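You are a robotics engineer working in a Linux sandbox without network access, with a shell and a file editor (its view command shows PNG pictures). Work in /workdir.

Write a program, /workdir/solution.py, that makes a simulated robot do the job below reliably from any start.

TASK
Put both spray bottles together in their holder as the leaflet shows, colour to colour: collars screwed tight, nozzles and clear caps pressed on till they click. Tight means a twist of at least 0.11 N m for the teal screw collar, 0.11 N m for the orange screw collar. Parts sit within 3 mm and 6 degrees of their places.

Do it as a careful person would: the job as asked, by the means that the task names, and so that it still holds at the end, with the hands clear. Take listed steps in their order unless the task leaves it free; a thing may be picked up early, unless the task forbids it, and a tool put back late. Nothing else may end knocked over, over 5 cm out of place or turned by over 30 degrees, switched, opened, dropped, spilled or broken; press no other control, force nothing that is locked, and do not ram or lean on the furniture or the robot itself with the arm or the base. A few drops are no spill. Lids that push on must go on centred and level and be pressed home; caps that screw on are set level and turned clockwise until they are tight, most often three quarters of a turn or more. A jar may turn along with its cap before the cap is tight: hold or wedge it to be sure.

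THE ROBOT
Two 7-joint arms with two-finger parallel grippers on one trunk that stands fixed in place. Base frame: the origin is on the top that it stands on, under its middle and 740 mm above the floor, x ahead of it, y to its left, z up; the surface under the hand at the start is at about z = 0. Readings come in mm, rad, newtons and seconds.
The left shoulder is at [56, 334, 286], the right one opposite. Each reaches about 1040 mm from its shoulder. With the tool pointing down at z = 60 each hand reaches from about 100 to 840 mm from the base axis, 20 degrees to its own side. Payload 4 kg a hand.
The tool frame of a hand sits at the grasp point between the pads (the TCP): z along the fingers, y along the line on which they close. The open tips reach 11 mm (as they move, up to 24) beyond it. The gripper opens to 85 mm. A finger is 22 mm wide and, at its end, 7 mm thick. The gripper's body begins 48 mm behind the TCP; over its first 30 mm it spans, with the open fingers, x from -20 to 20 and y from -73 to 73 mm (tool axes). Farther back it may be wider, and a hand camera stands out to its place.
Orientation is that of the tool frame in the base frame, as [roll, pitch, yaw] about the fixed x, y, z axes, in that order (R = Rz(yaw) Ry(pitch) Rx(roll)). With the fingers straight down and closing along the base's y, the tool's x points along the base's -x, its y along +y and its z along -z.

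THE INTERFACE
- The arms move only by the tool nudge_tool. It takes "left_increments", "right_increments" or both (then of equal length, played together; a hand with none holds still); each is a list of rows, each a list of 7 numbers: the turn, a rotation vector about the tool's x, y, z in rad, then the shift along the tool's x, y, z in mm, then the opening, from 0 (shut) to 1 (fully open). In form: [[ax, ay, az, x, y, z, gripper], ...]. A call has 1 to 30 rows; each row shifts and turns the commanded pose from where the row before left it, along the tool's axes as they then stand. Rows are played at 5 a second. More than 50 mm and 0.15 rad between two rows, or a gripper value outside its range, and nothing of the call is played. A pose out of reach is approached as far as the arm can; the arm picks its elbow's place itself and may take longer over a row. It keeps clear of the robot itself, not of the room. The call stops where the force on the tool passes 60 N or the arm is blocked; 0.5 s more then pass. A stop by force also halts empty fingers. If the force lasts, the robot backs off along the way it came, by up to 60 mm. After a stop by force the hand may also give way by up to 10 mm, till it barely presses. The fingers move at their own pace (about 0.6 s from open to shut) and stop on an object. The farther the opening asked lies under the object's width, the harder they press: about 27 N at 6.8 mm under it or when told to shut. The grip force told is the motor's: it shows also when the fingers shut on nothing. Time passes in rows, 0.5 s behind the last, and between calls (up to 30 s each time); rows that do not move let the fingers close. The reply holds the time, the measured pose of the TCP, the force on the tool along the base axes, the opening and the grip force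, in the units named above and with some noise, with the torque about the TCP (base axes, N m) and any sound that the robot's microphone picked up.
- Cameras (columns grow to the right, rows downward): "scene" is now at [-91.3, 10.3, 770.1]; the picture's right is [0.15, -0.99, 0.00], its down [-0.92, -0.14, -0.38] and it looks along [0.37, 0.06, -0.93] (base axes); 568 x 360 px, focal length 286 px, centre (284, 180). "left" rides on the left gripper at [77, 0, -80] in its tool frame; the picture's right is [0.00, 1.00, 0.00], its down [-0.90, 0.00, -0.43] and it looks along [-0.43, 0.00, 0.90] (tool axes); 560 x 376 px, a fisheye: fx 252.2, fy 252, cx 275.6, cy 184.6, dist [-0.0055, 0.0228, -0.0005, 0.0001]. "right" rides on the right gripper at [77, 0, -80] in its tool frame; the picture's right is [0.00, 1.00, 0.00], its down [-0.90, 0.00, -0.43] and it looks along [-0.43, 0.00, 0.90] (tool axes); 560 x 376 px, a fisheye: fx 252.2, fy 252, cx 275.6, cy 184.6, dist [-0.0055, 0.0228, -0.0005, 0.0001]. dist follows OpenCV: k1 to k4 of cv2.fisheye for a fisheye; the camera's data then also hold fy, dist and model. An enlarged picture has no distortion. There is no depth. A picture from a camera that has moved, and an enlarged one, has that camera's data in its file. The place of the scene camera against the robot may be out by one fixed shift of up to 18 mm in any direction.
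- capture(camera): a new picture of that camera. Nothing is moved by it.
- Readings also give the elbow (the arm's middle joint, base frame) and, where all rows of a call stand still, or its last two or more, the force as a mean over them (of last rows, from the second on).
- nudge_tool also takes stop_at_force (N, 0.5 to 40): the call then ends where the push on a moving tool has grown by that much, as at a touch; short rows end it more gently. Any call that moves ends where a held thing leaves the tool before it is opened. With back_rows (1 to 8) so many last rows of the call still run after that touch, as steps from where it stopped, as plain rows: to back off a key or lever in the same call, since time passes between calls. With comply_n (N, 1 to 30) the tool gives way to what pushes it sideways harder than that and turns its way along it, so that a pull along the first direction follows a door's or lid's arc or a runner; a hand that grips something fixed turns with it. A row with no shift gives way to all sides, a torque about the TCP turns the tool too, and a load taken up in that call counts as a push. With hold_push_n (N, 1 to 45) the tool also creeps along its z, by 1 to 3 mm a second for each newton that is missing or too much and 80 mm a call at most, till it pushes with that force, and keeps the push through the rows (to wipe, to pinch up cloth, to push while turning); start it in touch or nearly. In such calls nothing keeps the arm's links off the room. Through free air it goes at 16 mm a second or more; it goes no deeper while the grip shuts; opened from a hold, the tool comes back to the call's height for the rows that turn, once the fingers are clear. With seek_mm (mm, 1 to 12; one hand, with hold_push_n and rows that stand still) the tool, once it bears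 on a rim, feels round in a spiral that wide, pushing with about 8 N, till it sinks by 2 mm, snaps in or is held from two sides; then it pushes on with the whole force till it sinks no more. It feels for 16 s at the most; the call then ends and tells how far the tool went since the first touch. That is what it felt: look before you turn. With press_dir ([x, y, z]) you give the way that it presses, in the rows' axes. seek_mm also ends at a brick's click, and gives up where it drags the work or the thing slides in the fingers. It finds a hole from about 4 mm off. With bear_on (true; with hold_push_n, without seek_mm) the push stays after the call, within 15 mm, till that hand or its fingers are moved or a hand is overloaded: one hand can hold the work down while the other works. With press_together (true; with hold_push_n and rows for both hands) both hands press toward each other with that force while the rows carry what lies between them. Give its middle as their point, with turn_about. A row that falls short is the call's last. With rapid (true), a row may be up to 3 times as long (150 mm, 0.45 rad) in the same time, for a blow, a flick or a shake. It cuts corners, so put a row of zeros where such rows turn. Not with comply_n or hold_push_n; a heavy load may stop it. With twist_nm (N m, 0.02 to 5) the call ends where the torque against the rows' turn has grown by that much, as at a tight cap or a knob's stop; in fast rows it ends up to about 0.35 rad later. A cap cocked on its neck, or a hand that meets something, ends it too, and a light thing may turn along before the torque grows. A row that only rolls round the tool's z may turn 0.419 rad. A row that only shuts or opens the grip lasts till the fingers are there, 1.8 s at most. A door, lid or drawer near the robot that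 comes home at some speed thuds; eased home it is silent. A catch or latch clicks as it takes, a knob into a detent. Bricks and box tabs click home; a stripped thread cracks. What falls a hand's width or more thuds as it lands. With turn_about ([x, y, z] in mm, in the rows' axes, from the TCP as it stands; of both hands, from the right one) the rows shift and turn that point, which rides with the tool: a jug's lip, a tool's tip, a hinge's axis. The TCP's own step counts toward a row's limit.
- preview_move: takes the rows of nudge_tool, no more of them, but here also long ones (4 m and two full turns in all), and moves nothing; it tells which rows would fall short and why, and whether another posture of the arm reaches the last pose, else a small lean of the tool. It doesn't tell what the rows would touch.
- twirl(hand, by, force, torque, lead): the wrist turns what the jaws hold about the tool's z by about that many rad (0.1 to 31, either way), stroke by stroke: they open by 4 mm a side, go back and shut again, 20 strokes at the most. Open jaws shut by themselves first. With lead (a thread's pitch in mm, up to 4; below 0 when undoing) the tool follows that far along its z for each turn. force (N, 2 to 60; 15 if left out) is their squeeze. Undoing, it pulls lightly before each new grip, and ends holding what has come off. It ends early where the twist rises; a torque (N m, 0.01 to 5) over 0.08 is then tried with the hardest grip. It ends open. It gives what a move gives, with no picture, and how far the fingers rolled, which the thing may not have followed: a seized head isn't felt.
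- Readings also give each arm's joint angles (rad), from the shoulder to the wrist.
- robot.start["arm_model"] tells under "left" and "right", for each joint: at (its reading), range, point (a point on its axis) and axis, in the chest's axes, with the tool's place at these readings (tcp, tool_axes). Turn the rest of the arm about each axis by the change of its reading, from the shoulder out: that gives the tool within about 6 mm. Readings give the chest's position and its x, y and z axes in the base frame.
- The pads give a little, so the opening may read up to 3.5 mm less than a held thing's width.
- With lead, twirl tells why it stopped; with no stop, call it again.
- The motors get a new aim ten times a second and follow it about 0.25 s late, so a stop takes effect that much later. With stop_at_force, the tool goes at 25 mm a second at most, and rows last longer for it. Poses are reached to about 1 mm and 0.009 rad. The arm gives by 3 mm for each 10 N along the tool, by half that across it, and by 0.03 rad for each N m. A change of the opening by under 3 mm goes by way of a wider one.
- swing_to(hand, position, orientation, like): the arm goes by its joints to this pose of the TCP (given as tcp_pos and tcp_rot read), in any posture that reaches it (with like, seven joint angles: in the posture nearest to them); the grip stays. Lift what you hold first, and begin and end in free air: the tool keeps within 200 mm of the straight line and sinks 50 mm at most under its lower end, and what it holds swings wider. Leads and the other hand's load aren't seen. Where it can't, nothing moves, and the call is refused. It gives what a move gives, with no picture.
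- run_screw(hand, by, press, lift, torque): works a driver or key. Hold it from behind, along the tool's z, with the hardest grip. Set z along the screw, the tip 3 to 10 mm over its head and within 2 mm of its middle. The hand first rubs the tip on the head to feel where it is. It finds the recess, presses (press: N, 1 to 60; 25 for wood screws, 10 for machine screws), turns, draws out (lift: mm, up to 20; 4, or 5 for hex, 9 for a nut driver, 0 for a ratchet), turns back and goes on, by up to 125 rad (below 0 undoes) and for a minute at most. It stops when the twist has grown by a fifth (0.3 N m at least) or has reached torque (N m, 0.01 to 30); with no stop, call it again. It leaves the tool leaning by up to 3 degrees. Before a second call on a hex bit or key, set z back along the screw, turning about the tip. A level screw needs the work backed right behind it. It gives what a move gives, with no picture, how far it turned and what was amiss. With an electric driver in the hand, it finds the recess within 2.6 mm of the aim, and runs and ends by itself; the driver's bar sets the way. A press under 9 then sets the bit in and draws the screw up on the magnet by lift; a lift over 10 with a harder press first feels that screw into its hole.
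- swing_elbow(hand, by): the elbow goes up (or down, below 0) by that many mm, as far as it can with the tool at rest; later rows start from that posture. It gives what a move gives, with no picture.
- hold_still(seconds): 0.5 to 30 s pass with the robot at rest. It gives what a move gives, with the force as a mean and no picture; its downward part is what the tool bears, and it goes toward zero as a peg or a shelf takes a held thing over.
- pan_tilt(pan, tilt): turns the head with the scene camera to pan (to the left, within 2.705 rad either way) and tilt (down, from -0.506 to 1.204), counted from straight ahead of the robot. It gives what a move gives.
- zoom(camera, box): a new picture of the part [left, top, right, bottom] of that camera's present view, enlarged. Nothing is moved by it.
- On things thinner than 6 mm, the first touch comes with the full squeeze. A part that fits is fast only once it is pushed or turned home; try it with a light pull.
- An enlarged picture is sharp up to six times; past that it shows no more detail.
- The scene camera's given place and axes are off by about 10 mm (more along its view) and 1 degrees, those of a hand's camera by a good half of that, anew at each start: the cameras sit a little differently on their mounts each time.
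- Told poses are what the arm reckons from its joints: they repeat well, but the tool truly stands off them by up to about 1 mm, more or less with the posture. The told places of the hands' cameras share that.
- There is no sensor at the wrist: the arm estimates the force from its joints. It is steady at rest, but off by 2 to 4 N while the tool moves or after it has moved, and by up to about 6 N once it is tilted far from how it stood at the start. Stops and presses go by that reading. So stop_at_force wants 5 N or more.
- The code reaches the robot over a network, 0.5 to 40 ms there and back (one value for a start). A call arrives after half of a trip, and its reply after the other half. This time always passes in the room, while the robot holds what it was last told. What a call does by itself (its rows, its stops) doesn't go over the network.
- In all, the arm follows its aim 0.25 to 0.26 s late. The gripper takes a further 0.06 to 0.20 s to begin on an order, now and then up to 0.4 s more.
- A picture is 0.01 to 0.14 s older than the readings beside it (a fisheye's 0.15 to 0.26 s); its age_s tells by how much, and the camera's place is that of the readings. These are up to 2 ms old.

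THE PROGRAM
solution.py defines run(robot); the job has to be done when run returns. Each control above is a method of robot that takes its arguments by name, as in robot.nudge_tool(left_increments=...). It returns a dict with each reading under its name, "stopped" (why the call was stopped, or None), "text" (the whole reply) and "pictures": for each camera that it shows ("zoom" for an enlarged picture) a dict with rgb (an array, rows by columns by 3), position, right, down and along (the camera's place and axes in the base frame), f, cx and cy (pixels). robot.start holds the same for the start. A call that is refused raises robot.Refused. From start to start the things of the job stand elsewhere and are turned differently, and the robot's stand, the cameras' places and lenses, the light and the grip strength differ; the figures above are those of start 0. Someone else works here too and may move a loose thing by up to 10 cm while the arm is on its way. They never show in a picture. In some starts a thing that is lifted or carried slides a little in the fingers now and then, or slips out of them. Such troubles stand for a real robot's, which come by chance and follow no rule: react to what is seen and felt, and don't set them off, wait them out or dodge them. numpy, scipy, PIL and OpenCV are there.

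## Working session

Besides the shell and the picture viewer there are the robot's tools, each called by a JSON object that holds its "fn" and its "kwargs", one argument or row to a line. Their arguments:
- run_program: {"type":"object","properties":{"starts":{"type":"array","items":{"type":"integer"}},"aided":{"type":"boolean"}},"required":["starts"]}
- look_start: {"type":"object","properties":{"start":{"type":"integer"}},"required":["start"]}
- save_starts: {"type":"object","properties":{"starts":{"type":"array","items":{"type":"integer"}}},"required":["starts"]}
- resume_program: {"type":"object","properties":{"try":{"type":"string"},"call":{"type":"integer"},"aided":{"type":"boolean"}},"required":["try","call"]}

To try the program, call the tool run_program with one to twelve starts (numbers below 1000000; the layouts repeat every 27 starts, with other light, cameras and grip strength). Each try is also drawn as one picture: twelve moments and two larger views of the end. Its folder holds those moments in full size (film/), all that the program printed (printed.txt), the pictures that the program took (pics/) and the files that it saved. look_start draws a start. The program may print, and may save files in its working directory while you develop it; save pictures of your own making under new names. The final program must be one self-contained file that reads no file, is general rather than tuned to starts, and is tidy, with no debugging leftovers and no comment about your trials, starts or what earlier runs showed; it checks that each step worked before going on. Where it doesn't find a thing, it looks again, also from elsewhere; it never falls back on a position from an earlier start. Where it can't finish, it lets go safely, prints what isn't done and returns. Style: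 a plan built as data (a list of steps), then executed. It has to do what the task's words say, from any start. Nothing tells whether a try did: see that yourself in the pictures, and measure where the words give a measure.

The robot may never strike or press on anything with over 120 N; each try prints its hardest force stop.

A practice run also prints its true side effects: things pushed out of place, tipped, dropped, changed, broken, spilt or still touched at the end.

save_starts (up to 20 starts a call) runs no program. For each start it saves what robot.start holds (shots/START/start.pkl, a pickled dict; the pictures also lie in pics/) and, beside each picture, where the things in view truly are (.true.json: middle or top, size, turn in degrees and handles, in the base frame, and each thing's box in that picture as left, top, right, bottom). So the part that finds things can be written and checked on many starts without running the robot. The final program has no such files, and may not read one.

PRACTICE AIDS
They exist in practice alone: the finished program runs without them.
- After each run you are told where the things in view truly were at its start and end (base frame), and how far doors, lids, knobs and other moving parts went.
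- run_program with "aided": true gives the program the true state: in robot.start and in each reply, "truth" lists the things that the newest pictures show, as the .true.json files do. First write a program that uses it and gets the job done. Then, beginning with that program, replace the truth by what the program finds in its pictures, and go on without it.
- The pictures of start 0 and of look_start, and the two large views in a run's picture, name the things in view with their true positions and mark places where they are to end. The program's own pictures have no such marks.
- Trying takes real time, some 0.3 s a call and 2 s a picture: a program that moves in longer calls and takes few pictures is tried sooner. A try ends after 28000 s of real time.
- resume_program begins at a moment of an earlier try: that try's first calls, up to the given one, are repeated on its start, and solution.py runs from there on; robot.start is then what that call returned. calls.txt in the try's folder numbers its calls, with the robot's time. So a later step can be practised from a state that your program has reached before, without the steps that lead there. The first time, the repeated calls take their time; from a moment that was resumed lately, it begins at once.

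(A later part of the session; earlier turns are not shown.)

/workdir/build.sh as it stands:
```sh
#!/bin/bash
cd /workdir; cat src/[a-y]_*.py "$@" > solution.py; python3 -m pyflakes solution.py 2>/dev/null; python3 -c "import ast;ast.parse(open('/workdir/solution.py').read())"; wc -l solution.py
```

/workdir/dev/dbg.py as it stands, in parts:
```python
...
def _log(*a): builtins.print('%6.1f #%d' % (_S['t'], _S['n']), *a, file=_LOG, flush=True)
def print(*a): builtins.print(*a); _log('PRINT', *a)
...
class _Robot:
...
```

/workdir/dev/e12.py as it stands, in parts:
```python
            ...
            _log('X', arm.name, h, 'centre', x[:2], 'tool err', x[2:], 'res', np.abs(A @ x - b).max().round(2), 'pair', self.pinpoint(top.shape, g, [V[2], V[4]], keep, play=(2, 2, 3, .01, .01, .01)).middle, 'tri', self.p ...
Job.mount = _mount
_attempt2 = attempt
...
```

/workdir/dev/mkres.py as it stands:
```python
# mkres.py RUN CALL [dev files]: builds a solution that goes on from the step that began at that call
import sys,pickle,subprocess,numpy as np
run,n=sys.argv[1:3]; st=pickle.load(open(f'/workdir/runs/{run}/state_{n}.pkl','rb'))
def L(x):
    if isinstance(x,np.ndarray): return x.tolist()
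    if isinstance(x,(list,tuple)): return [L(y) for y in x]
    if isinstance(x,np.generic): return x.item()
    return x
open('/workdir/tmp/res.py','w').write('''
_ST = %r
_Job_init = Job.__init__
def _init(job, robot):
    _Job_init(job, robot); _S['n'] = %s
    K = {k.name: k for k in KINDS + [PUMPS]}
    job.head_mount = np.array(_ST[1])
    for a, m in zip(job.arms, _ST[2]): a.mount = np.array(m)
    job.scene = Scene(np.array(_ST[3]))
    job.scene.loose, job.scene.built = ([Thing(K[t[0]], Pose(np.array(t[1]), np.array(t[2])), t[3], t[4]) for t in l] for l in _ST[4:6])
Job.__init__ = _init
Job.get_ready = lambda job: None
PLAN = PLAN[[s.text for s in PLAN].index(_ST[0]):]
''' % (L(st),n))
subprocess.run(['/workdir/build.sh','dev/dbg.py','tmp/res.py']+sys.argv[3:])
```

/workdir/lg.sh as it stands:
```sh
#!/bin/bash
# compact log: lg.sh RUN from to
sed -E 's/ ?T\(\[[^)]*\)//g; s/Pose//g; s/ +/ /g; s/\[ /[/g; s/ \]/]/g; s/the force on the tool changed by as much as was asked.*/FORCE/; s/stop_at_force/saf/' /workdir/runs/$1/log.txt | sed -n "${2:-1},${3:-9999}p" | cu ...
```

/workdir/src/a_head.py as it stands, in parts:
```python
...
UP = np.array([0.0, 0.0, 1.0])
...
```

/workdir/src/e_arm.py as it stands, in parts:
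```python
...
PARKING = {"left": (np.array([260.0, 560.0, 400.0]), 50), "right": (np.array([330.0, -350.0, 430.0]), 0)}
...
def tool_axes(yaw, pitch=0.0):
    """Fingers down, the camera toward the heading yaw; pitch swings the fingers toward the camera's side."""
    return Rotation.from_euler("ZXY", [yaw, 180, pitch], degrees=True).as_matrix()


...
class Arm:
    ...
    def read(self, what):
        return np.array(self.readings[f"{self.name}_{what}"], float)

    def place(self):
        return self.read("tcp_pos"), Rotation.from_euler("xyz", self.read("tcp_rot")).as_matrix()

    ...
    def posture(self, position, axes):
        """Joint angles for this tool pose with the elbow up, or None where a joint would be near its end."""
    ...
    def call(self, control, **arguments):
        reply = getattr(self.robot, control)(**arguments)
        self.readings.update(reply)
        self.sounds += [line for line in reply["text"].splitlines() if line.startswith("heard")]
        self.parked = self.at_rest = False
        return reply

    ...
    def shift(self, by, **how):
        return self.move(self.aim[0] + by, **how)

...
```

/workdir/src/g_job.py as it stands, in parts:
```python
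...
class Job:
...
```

```bash
cd /workdir && ./lg.sh 025_start3 1 999 330 | grep -E " X |look_at|PRINT"
```

```text
 290.1 #199 PRINT set the teal collar on the teal bottle: the teal collar is no longer where it was
 290.1 #199 PRINT Not done: set the teal collar on the teal bottle
```

```bash
cd /workdir && sed -i 's/^Job.mount = _mount/PLAN = [Step("x", _mount, "teal", (0, 0))]/' dev/e12.py && python3 dev/mkres.py 022_start3 187 dev/e12.py
```

```text
1437 solution.py
```

{"fn": "resume_program", "kwargs": {
  "try": "022_start3",
  "call": 187,
  "aided": true
}}

```text
start 3: the program ran to its end; ended at 423 s after 137 calls; force stops 0; side effects: none; picture: runs/026_start3/film.png
truly, at the start (base frame, mm): teal spray bottle middle [409.0, 70.0, 58.0], turned -136.0 degrees; pump with dip tube middle [315.0, -155.0, 68.0], turned -90.0 degrees; orange spray bottle middle [393.0, 166.0, 58.0], turned 158.0 degrees; pump with dip tube middle [315.0, 345.0, 68.0], turned -90.0 degrees; teal screw collar middle [185.0, 347.0, 20.0], turned 24.0 degrees; black spray nozzle middle [364.0, -85.0, 16.0], turned 28.0 degrees; clear dust cap middle [218.0, -310.0, 15.0], turned -75.0 degrees; orange screw collar middle [255.0, -100.0, 20.0], turned -164.0 degrees; black spray nozzle middle [359.0, 314.0, 16.0], turned -63.0 degrees; clear dust cap middle [241.0, 322.0, 24.0], turned -129.0 degrees; spray project board middle [315.0, 95.0, 51.0], turned -90.0 degrees; bottle holder middle [240.0, 95.0, 23.0], turned -90.0 degrees; spray bottle leaflet middle [603.0, 130.0, 133.0], turned -85.0 degrees; orange sock middle [529.0, 562.0, 4.0], its own corners (two of the hem, then the upper outer ends) [[388.0, 599.0, 5.0], [521.0, 496.0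, 5.0], [681.0, 569.0, 6.0], [654.0, 619.0, 7.0]], the middle of its top edge [501.0, 567.0, 1.0], 100% lying open; orange sock middle [529.0, 650.0, 4.0], its own corners (two of the hem, then the upper outer ends) [[388.0, 687.0, 5.0], [521.0, 584.0, 5.0], [681.0, 657.0, 6.0], [654.0, 707.0, 7.0]], the middle of its top edge [501.0, 655.0, 1.0], 100% lying open; teal tea towel middle [257.0, 607.0, 9.0], its own corners [[155.0, 729.0, 1.0], [166.0, 485.0, 1.0], [346.0, 482.0, 2.0], [357.0, 727.0, 1.0]], 53% lying open
truly, at the end (base frame, mm): teal spray bottle middle [240.0, 140.0, 64.0], turned -62.0 degrees; pump with dip tube middle [240.0, 49.0, 80.0], turned -6.0 degrees; orange spray bottle middle [240.0, 49.0, 64.0], turned -179.0 degrees; pump with dip tube middle [239.0, 139.0, 80.0], turned -87.0 degrees; teal screw collar middle [185.0, 347.0, 20.0], turned 24.0 degrees; black spray nozzle middle [364.0, -85.0, 16.0], turned 28.0 degrees; clear dust cap middle [218.0, -310.0, 15.0], turned -75.0 degrees; orange screw collar middle [255.0, -100.0, 20.0], turned -164.0 degrees; black spray nozzle middle [359.0, 314.0, 16.0], turned -63.0 degrees; clear dust cap middle [241.0, 322.0, 24.0], turned -129.0 degrees; bottle holder middle [240.0, 95.0, 23.0], turned -90.0 degrees; spray project board middle [315.0, 95.0, 51.0], turned -90.0 degrees; spray bottle leaflet middle [603.0, 130.0, 133.0], turned -85.0 degrees; teal tea towel middle [257.0, 607.0, 9.0], its own corners [[155.0, 729.0, 1.0], [166.0, 485.0, 1.0], [346.0, 482.0, 2.0], [357.0, 727.0, 1.0]], 53% lying open
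Both spray bottles are put together.
```

```bash
cd /workdir && ./lg.sh 026_start3 1 999 330 | grep -E " X |look_at|PRINT"
```

```text
 298.6 #210 X left 204 centre [239.61 137.69] tool err [0.39 -0.32] res 0.16 pair [239.9 137.81 123.51] tri [239.38 137.65 123.33] [240.0, 49.0, 80.0] t0 [239.0, 139.0, 80.0] t0 [240.0, 140.0, 64.0] t0
 324.0 #232 X left 165 centre [239.46 137.48] tool err [0.61 -0.49] res 0.25 pair [239.99 137.86 123.86] tri [238.98 138. 123.58] [240.0, 49.0, 80.0] t0 [239.0, 139.0, 80.0] t0 [240.0, 140.0, 64.0] t0
 348.2 #255 X left 165 centre [240.45 138.66] tool err [0.22 -0.19] res 0.17 pair [240.6 138.71 36.08] tri [240.4 138.7 36.26] [240.0, 49.0, 80.0] t0 [239.0, 139.0, 80.0] t0 [240.0, 140.0, 64.0] t0
 376.8 #279 X right 204 centre [238.63 138.14] tool err [0.14 -0.11] res 0.36 pair [238.45 138. 123.32] tri [238.58 138.18 123.85] [240.0, 49.0, 80.0] t0 [239.0, 139.0, 80.0] t0 [240.0, 140.0, 64.0] t0
 399.6 #301 X right 165 centre [238.63 138.08] tool err [0.14 0.11] res 0.21 pair [238.7 137.81 123.6] tri [238.63 138.22 123.68] [240.0, 49.0, 80.0] t0 [239.0, 139.0, 80.0] t0 [240.0, 140.0, 64.0] t0
 423.1 #324 X right 165 centre [239.65 139.19] tool err [-0.01 -0.02] res 0.22 pair [239.71 139.27 37.61] tri [239.69 139.2 36.74] [240.0, 49.0, 80.0] t0 [239.0, 139.0, 80.0] t0 [240.0, 140.0, 64.0] t0
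 423.1 #324 PRINT Both spray bottles are put together.
```

```bash
cd /workdir && ./lg.sh 022_start0 1 999 135 | awk '/STEP screw the teal/{f=1} /STEP set the orange/{f=0} f' | cut -c8-; ./lg.sh 022_start6 1 999 135 | awk '/STEP screw the orange/{f=1} /STEP press/{f=0} f' | cut -c8-;  grep -h "NEWPOS" runs/022_start[35678]/log.txt | grep -v -E "sock|towel" | wc -l; grep -B1 -A3 "no longer" runs/022_start[38]/log.txt | grep -E "NEWPOS|no longer" | cut -c1-150
```

```text
#284 === STEP screw the teal collar tight real 607
#289 lastlook ([290.53 140.47 63.93] t0.1 h132 s0.39) shift [0.06 -0.22 -0.07]
#290 left [297.4 147.9 72.] F [0.5, 1.7, -0.7] w 53.5 g 0.1 {'saf': 10} 
#291 left [297.3 147.9 72.] F [0.6, 1.1, -0.9] w 33.1 g 26.7 
#297 look_at_stack right teal Top120.0 ([290.71 140.94 119.82] t0.6 h-86 s0.67)
#302 right [290.4 141. 129.6] F [-1.9, -2.0, 3.0] w 28.1 g 26.2 
#303 right [290.8 141. 128.8] F [-0.5, -1.3, 1.8] w 28.1 g 26.2 {'twist_nm': 0.16} ['stopped in row 6 (right hand): the torque g
#304 right [290.8 141. 128.8] F [-0.5, -1.6, 0.3] w 36.7 g 0.0 
#309 right [290.4 141. 128.6] F [1.1, -0.9, 1.6] w 28.1 g 21.3 
#310 right [290.3 141.1 127.] F [0.7, -0.1, 0.6] w 28.1 g 21.4 {'twist_nm': 0.16} 
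#311 right [290.4 141.2 127.6] F [-0.8, 1.5, -1.1] w 36.7 g 0.1 
#316 right [290.7 140.8 129.6] F [0.2, 0.0, 0.3] w 27.6 g 26.1 
#317 right [290.5 141. 127.5] F [0.2, -3.4, 0.8] w 27.1 g 26.1 {'twist_nm': 0.16} 
#318 right [290.6 141. 128.6] F [-0.1, -0.6, 1.1] w 36.5 g 0.1 
#325 right [290.8 141. 129.2] F [-2.1, -1.4, -1.3] w 27.1 g 21.1 
#326 right [290.8 141.1 128.3] F [-0.4, -1.8, 0.4] w 27.1 g 27.0 {'twist_nm': 0.16} ['stopped in row 6 (right hand): the torque 
#327 right [290.9 141.1 128.2] F [-0.2, -2.2, -0.8] w 36.5 g 0.0 
#330 left [297.7 147.9 71.8] F [-1.1, 1.6, 0.8] w 54.0 g 0.0 
#339 look_at_stack left teal Top112.5 ([291.09 142.14 113.29] t2.4 h131 s0.57)
#516 === STEP screw the orange collar tight real 1242
#520 lastlook ([240.23 0.82 64.17] t0.0 h152 s0.36) shift [-0.43 0.68 0.17]
#521 right [247.8 -7.4 71.4] F [-0.9, 1.0, 0.3] w 54.4 g 0.0 {'saf': 10} 
#522 right [248. -7.3 72.3] F [0.0, 0.4, -0.2] w 32.9 g 28.1 
#528 look_at_stack left orange Top120.0 ([239.92 0.09 120.18] t0.7 h62 s0.67)
#533 left [239.8 0.3 129.2] F [0.0, 1.3, 1.2] w 27.6 g 28.3 
#534 left [240.4 -0.4 126.9] F [-2.1, 1.5, -0.7] w 27.6 g 28.2 {'twist_nm': 0.16} 
#535 left [240. -0.4 127.6] F [1.0, 1.4, -0.2] w 36.4 g 0.1 
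#540 left [240.3 0.4 129.6] F [-0.6, 1.4, -0.6] w 27.1 g 28.0 
#541 left [240.6 -0.1 128.7] F [-0.4, 1.2, 1.0] w 27.1 g 28.9 {'twist_nm': 0.16} ['stopped in row 7 (left hand): the torque grew
#542 left [240.5 -0.2 128.7] F [-0.6, 1.2, 1.2] w 37.2 g 0.1 
#547 left [239.5 -0.5 129.1] F [1.1, 1.6, -0.3] w 27.1 g 29.0 
#548 left [240. -0.7 127.5] F [-0.3, -0.2, 0.2] w 27.1 g 28.3 {'twist_nm': 0.16} 
#549 left [239.7 -0.6 128.] F [-1.0, 0.6, 0.1] w 37.2 g 0.0 
#554 left [239.5 -0.4 129.6] F [-0.1, 0.3, -0.2] w 27.6 g 29.2 
#555 left [239.6 -0.2 129.2] F [-0.7, 2.1, 1.4] w 27.6 g 29.6 {'twist_nm': 0.16} ['stopped in row 4 (left hand): the torque grew
#556 left [239.6 -0.5 128.8] F [0.4, 0.5, -0.2] w 36.8 g 0.1 
#559 right [248.1 -7.3 70.9] F [-0.1, 2.1, 1.5] w 54.0 g 0.0 
#568 look_at_stack right orange Top112.5 ([241.15 0.33 114.61] t0.5 h17 s0.65)
21
runs/022_start3/log.txt: 290.7 #199 PRINT set the teal collar on the teal bottle: the teal collar is no longer where it was
runs/022_start8/log.txt: 730.6 #490 PRINT set the orange collar on the orange bottle: the orange collar is no longer where it was
```

```bash
cd /workdir && ./lg.sh 022_start7 1 999 200 | grep -B8 -m1 "no way" | cut -c8-; ./lg.sh 022_start0 1 999 200 | grep -B7 -A14 -m1 "no way" | cut -c8-; tail -3 runs/022_start7/calls.txt
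```

```text
#509 inspect nozzle ([287.49 -378.84 7.21] t90.2 h-95 s0.71) m0.54 -> nozzle ([286.7 -375.96 7.4] t90.0 h-94 s0.58) m1.00
#509 choose_grasp Grasp(right [286.06 -384.38 29.29] x[-0.07 -0.94 -0.34] z[0.03 0.34 -0.94] o32 c98)
#513 lastlook ([287.1 -377.63 7.4] t90.0 h-94 s0.84) shift [0.4 -1.67 -0.]
#516 right [286. -385.9 29.] F [-0.4, -1.7, 0.1] w 32.0 g 0.1 {'saf': 8} 
#517 right [286.1 -385.9 29.1] F [0.1, -1.7, 0.6] w 14.4 g 21.1 
#520 look_at_load ([-0.33 0. 23.24] t110.2 h-0 s0.84) -> ([-0.05 -0.01 21.8] t108.8 h0 s0.64) world ([287.3 -378.22 189.13] t91.2 h-94 s0.64)
#520 choose_grasp Grasp(right [419.69 5.74 35.5] x[0.71 0.71 0.] z[0. -0. -1.] o32 c10)
#520 choose_resting_place [[419.05 -13.11 32.03] [0.03 0.87 -0.5] ([419.69 5.74 15.5] t0.0 h0 s0.00)]
#521 PRINT press a nozzle onto the orange bottle: the right arm has no way there (it found no way there; nothing moved)
#75 choose_grasp Grasp(left [448.7 219.4 36.39] x[0.73 -0.47 0.5] z[0.42 -0.27 -0.87] o51 c80)
#79 lastlook ([440.93 225.07 26.] t90.0 h147 s0.56) shift [0.63 0.24 0.]
#82 left [449.8 218.8 36.8] F [0.2, -0.6, 1.4] w 51.1 g 0.1 {'saf': 8} 
#83 left [449.7 218.9 36.9] F [0.6, -0.3, 0.7] w 32.9 g 26.2 
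#86 look_at_load ([-14.73 0. 4.1] t119.9 h-180 s0.56) -> ([-14.47 0.05 3.44] t120.5 h-180 s0.28) world ([440.68 224.41 198.08] t89.6 h147 s0.28)
#86 choose_grasp Grasp(left [420.54 225.31 88.] x[0.97 -0.26 -0.] z[-0. -0. -1.] o51 c8)
#86 choose_resting_place [[417.44 214.45 49.58] [0.23 0.78 -0.59] ([420.54 225.31 58.] t0.0 h0 s0.00)]
#87 PRINT stand the teal bottle in the teal ring: the left arm has no way there (it found no way there; nothing moved)
#88 look_at_load ([-14.47 0.05 3.44] t120.5 h-180 s0.28) -> ([-14.44 0.05 3.46] t120.6 h-180 s0.29) world ([440.71 224.39 198.08] t89.4 h147 s0.29)
#88 choose_grasp Grasp(left [420.54 225.31 88.] x[0.97 -0.26 -0.] z[-0. -0. -1.] o51 c8)
#88 choose_resting_place [[417.44 214.46 49.59] [0.23 0.78 -0.59] ([420.54 225.31 58.] t0.0 h0 s0.00)]
#91 left [417.4 214.5 50.5] F [-1.1, -1.1, 1.9] w 32.9 g 26.3 {'saf': 6} 
#92 NEWPOS teal spray bottle [418. 221. 58.] 1 -29.0
#92 left [417.4 214.5 50.4] F [-1.2, -0.9, 1.8] w 45.1 g 0.1 
#101 inspect teal bottle ([420.54 225.31 58.] t0.0 h0 s0.00) m2.00 -> teal bottle ([420.16 221.89 58.] t0.0 h111 s0.73) m1.00
#101 choose_grasp Grasp(left [420.16 221.89 88.] x[0.97 -0.26 0.] z[0. -0. -1.] o51 c8)
#105 lastlook ([419.78 222.08 58.] t0.0 h130 s0.66) shift [-0.38 0.18 -0.]
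#108 left [419.7 222. 88.5] F [0.1, 0.8, 0.7] w 51.1 g 0.1 {'saf': 8} 
#109 left [419.7 221.9 88.5] F [0.1, 0.7, 0.7] w 32.9 g 26.3 
#116 look_at_stack left teal Top37.0 ([290.79 140.96 36.53] t0.1 h-88 s0.94)
#117 look_at_load ([0.03 0. 30.5] t180.0 h-180 s0.66) -> ([0.02 0. 32.5] t179.5 h-0 s0.45) world ([290.44 141.04 226.5] t0.6 h2 s0.45)
#120 left [290.2 141.1 95.9] F [0.8, -0.6, 0.6] w 32.9 g 26.1 {'saf': 7} 
532 771.4 s zoom
533 771.5 s zoom
534 771.6 s zoom
```

```bash
cd /workdir && cat > dev/e13.py <<'E'

def run(robot):
    robot = _Robot(robot); job = Job(robot); a = job.arms[1]; a.opening = 5.8
    def st(t): _log('X', t, a.place()[0], 'q', a.read('joint angles'), 'want', a.posture(*a.place()), 'elbow', a.read('elbow'), 'L', job.arms[0].place()[0])
    def sw(t, p, R, like=True):
        k = dict(like=a.posture(p, R).tolist()) if like else {}
        try:
            r = a.call('swing_to', hand='right', position=p.tolist(), orientation=Rotation.from_matrix(R).as_euler('xyz').tolist(), **k); a.aim = (p, R); st(t + ' OK'); return True
        except robot.Refused as e: _log('X', t, 'refused', e)
    st('begin'); p, R = a.place(); P, y = PARKING['right']
    sw('same', p, R); sw('up20', p + UP * 20, R); sw('park nolike', P, tool_axes(y), False)
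    for k in range(4):
        if sw('park', P, tool_axes(y)): break
        a.shift(np.array([0, 25, 0.])); st('shifted')
E
./build.sh dev/dbg.py dev/e13.py
```

```text
1419 solution.py
```

{"fn": "resume_program", "kwargs": {
  "try": "022_start7",
  "call": 520
}}

```text
start 7: the program ran to its end; ended at 777 s after 4 calls; force stops 0; side effects: ms nozzle0 is still touched; picture: runs/027_start7/film.png
truly, at the start (base frame, mm): teal spray bottle middle [447.0, -10.0, 58.0], turned 166.0 degrees; pump with dip tube middle [365.0, -255.0, 68.0], turned -90.0 degrees; orange spray bottle middle [408.0, 71.0, 58.0], turned 174.0 degrees; pump with dip tube middle [365.0, 245.0, 68.0], turned -90.0 degrees; teal screw collar middle [444.0, -119.0, 20.0], turned -135.0 degrees; black spray nozzle middle [286.0, -376.0, 7.0], turned -4.0 degrees; clear dust cap middle [316.0, -132.0, 24.0], turned 44.0 degrees; orange screw collar middle [424.0, -446.0, 11.0], turned 135.0 degrees; black spray nozzle middle [415.0, 273.0, 16.0], turned -99.0 degrees; clear dust cap middle [400.0, 339.0, 24.0], turned 134.0 degrees; spray project board middle [365.0, -5.0, 51.0], turned -90.0 degrees; bottle holder middle [290.0, -5.0, 23.0], turned -90.0 degrees; spray bottle leaflet middle [667.0, 33.0, 133.0], turned -91.0 degrees; teal tea towel middle [306.0, 507.0, 9.0], its own corners [[204.0, 629.0, 1.0], [216.0, 385.0, 1.0], [396.0, 382.0, 2.0], [406.0, 627.0, 1.0]], 53% lying open; orange sock middle [579.0, 462.0, 4.0], its own corners (two of the hem, then the upper outer ends) [[438.0, 499.0, 5.0], [571.0, 397.0, 5.0], [731.0, 469.0, 6.0], [704.0, 520.0, 7.0]], the middle of its top edge [550.0, 467.0, 1.0], 100% lying open
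truly, at the end (base frame, mm): teal spray bottle middle [289.0, 40.0, 64.0], turned -131.0 degrees; pump with dip tube middle [289.0, -49.0, 80.0], turned -4.0 degrees; orange spray bottle middle [289.0, -49.0, 64.0], turned -130.0 degrees; pump with dip tube middle [289.0, 39.0, 80.0], turned -85.0 degrees; teal screw collar middle [289.0, 40.0, 112.0], turned 89.0 degrees; black spray nozzle middle [328.0, -350.0, 407.0], turned 96.0 degrees; clear dust cap middle [316.0, -132.0, 24.0], turned 44.0 degrees; orange screw collar middle [289.0, -49.0, 113.0], turned 23.0 degrees; black spray nozzle middle [289.0, 39.0, 135.0], turned -80.0 degrees; clear dust cap middle [400.0, 339.0, 24.0], turned 134.0 degrees; teal tea towel middle [306.0, 507.0, 9.0], its own corners [[204.0, 629.0, 1.0], [216.0, 385.0, 1.0], [396.0, 382.0, 2.0], [406.0, 627.0, 1.0]], 53% lying open
```

```bash
cd /workdir && ./lg.sh 027_start7 1 999 330 | grep -E " X |look_at|PRINT"
```

```text
 0.0 #0 X begin [286.4 -385.4 209.5] q [-0.58 0.08 0.06 2.2 -0.34 1.08 -0.81] want [-0.64 0.08 0. 2.2 -0.34 1.07 -0.82] elbow [84. -351.9 705.] L [260.3 559.8 400.3]
 770.8 #1 X same OK [286.4 -385.4 209.4] q [-0.58 0.08 0.06 2.2 -0.34 1.08 -0.81] want [-0.64 0.08 0. 2.2 -0.34 1.07 -0.82] elbow [84. -351.9 705.] L [260.3 559.8 400.3]
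 771.7 #2 X up20 OK [286.1 -385.3 229.6] q [-0.58 0.04 0.06 2.16 -0.33 1.15 -0.84] want [-0.64 0.04 0. 2.16 -0.32 1.15 -0.84] elbow [71.1 -343.9 706.] L [260.3 559.8 400.3]
 775.2 #3 X park nolike OK [329.9 -349.4 429.9] q [0.21 -0.11 0.25 1.57 0.02 1.68 0.04] want [-0.07 -0.1 0. 1.56 -0. 1.68 0.08] elbow [18.1 -345.1 704.] L [260.3 559.8 400.3]
 776.7 #4 X park OK [330. -349.7 430.6] q [-0.02 -0.1 0.05 1.56 0. 1.69 0.07] want [-0.07 -0.1 0. 1.56 -0. 1.68 0.08] elbow [19.1 -334. 705.1] L [260.3 559.8 400.3]
```

```bash
cd /workdir && python3 - <<'E'
s=open('dev/e13.py').read()
s=s[:s.index("    sw('same'")]+'''    T, RT = np.array([419.05, -13.11, 230]), tool_axes(0, 0)
    if sw('park', P, tool_axes(y)): return
    for k in range(3):
        a.shift(np.array([0, 0, 20.])); st('shifted')
        if sw('park', P, tool_axes(y)): return
    sw('park nolike', P, tool_axes(y), False)
'''
open('dev/e13.py','w').write(s)
E
./build.sh dev/dbg.py dev/e13.py; sed -n 519,535p runs/022_start7/calls.txt | tr '\n' ';'
```

```text
1421 solution.py
519 770.0 s nudge_tool;520 770.0 s zoom;521 770.1 s zoom;522 770.3 s zoom;523 770.4 s zoom;524 770.5 s zoom;525 770.6 s zoom;526 770.7 s zoom;527 770.8 s zoom;528 770.9 s zoom;529 771.0 s zoom;530 771.2 s zoom;531 771.3 s zoom;532 771.4 s zoom;533 771.5 s zoom;534 771.6 s zoom;
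```

{"fn": "resume_program", "kwargs": {
  "try": "022_start7",
  "call": 520
}}

```text
start 7: the program ran to its end; ended at 774 s after 1 calls; force stops 0; side effects: ms nozzle0 is still touched; picture: runs/028_start7/film.png
truly, at the start (base frame, mm): teal spray bottle middle [447.0, -10.0, 58.0], turned 166.0 degrees; pump with dip tube middle [365.0, -255.0, 68.0], turned -90.0 degrees; orange spray bottle middle [408.0, 71.0, 58.0], turned 174.0 degrees; pump with dip tube middle [365.0, 245.0, 68.0], turned -90.0 degrees; teal screw collar middle [444.0, -119.0, 20.0], turned -135.0 degrees; black spray nozzle middle [286.0, -376.0, 7.0], turned -4.0 degrees; clear dust cap middle [316.0, -132.0, 24.0], turned 44.0 degrees; orange screw collar middle [424.0, -446.0, 11.0], turned 135.0 degrees; black spray nozzle middle [415.0, 273.0, 16.0], turned -99.0 degrees; clear dust cap middle [400.0, 339.0, 24.0], turned 134.0 degrees; spray project board middle [365.0, -5.0, 51.0], turned -90.0 degrees; bottle holder middle [290.0, -5.0, 23.0], turned -90.0 degrees; spray bottle leaflet middle [667.0, 33.0, 133.0], turned -91.0 degrees; teal tea towel middle [306.0, 507.0, 9.0], its own corners [[204.0, 629.0, 1.0], [216.0, 385.0, 1.0], [396.0, 382.0, 2.0], [406.0, 627.0, 1.0]], 53% lying open; orange sock middle [579.0, 462.0, 4.0], its own corners (two of the hem, then the upper outer ends) [[438.0, 499.0, 5.0], [571.0, 397.0, 5.0], [731.0, 469.0, 6.0], [704.0, 520.0, 7.0]], the middle of its top edge [550.0, 467.0, 1.0], 100% lying open
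truly, at the end (base frame, mm): teal spray bottle middle [289.0, 40.0, 64.0], turned -131.0 degrees; pump with dip tube middle [289.0, -49.0, 80.0], turned -4.0 degrees; orange spray bottle middle [289.0, -49.0, 64.0], turned -130.0 degrees; teal screw collar middle [289.0, 40.0, 112.0], turned 89.0 degrees; black spray nozzle middle [328.0, -351.0, 407.0], turned 96.0 degrees; clear dust cap middle [316.0, -132.0, 24.0], turned 44.0 degrees; orange screw collar middle [289.0, -49.0, 113.0], turned 23.0 degrees; black spray nozzle middle [289.0, 39.0, 135.0], turned -80.0 degrees; clear dust cap middle [400.0, 339.0, 24.0], turned 134.0 degrees; teal tea towel middle [306.0, 507.0, 9.0], its own corners [[204.0, 629.0, 1.0], [216.0, 385.0, 1.0], [396.0, 382.0, 2.0], [406.0, 627.0, 1.0]], 53% lying open
```

```bash
cd /workdir && ./lg.sh 028_start7 1 999 330 | grep -E " X |look_at|PRINT"
```

```text
 0.0 #0 X begin [286.5 -385.5 209.5] q [-0.58 0.08 0.06 2.2 -0.34 1.08 -0.81] want [-0.64 0.08 0. 2.2 -0.34 1.07 -0.82] elbow [83.9 -352. 704.9] L [260.3 559.8 400.3]
 773.5 #1 X park OK [330.1 -350.1 430.] q [-0.09 -0.1 -0.01 1.55 0. 1.69 0.08] want [-0.07 -0.1 0. 1.56 0. 1.68 0.07] elbow [19.2 -332. 705.] L [260.3 559.8 400.3]
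```

```bash
cd /workdir && python3 - <<'E'
import re,glob,numpy as np
for f in sorted(glob.glob('runs/022_start*/log.txt')):
    out=[]; kind=''
    for l in open(f):
        m=re.search(r'inspect (\w+ ?\w*) Pose',l)
        if m: kind=m.group(1).split()[-1]
        m=re.search(r'look_at_load Pose\(\[([^\]]*)\] t([\d.]*).*-> Pose\(\[([^\]]*)\] t([\d.]*) h\S* s([\d.]*)',l)
        if m:
            a,b=np.array(m.group(1).split(),float),np.array(m.group(3).split(),float)
            if np.linalg.norm(a-b)>1.4 or abs(float(m.group(2))-float(m.group(4)))>2.5 or float(m.group(5))<0.38: out.append('%s %s dz%.1f dt%.0f s%s'%(l.split()[1],kind,b[2]-a[2],float(m.group(4))-float(m.group(2)),m.group(5)))
    print(f[5:16],' | '.join(out[:9]))
E
grep -B6 -A5 "no longer" runs/022_start8/log.txt | grep -E "NEWPOS|no longer|inspect|lastlook" | cut -c1-190
```

```text
022_start0/ #86 bottle dz-0.7 dt1 s0.28 | #88 bottle dz0.0 dt0 s0.29 | #117 bottle dz2.0 dt-0 s0.45 | #152 bottle dz3.9 dt-2 s0.44 | #188 pump dz-0.7 dt-0 s0.32 | #486 nozzle dz-0.3 dt-0 s0.37 | #582 cap dz-0.0 dt-0 s0.33 | #626 cap dz-0.8 dt0 s0.32
022_start2/ #138 pump dz-0.6 dt-1 s0.21 | #295 collar dz1.9 dt-0 s0.42 | #411 collar dz-0.2 dt1 s0.33 | #416 collar dz0.3 dt-0 s0.29 | #421 collar dz2.6 dt-3 s0.32 | #463 nozzle dz-1.6 dt-1 s0.65 | #498 cap dz-1.9 dt-1 s0.59
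022_start3/ #138 pump dz-0.3 dt-0 s0.33
022_start4/ #138 pump dz-0.0 dt0 s0.30 | #242 collar dz2.0 dt-1 s0.41 | #302 collar dz1.5 dt-0 s0.34 | #308 collar dz0.6 dt-0 s0.32 | #313 collar dz-0.5 dt0 s0.34 | #318 collar dz0.4 dt1 s0.33 | #323 collar dz-0.3 dt0 s0.32 | #328 collar dz0.3 dt1 s0.35 | #333 collar dz-0.1 dt0 s0.32
022_start5/ #138 pump dz-0.2 dt-0 s0.32
022_start6/ #138 pump dz-0.2 dt-0 s0.37 | #175 pump dz-0.7 dt-0 s0.24 | #627 nozzle dz-1.7 dt-1 s0.36 | #771 cap dz-1.1 dt1 s0.19 | #776 cap dz2.9 dt0 s0.19 | #782 cap dz2.2 dt-0 s0.18 | #788 cap dz7.2 dt1 s0.19 | #794 cap dz-0.4 dt0 s0.17 | #799 cap dz-0.1 dt1 s0.19
022_start7/ #138 pump dz-1.0 dt-1 s0.22 | #234 collar dz-0.3 dt-2 s0.35 | #453 nozzle dz-1.6 dt0 s0.48 | #520 nozzle dz-1.4 dt-1 s0.64
022_start8/ #200 pump dz-0.7 dt0 s0.15
 724.5 #486 inspect orange collar Pose([ 279.41 -174.65   20.  ] t0.0 h0 s0.00) m2.00 -> orange collar Pose([ 279.29 -174.77   20.  ] t0.0 h136 s0.75) m1.00 T([289.0, 41.0, 113.0] t0) T([279
 730.6 #489 NEWPOS orange screw collar [ 324. -220.   20.] 0 41.0
 730.6 #490 lastlook Pose([ 279.23 -174.86   20.  ] t0.0 h132 s0.08) shift [-0.06 -0.09  0.  ]
 730.6 #490 PRINT set the orange collar on the orange bottle: the orange collar is no longer where it was
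 740.6 #498 inspect orange collar Pose([ 279.29 -174.77   20.  ] t0.0 h136 s0.75) m1.00 -> orange collar Pose([ 324.   -219.64   20.  ] t0.0 h-121 s0.69) m1.00 T([289.0, 41.0, 113.0] t0) T([
 746.9 #502 lastlook Pose([ 323.92 -219.9    20.  ] t0.0 h-33 s0.72) shift [-0.08 -0.26  0.  ]
```

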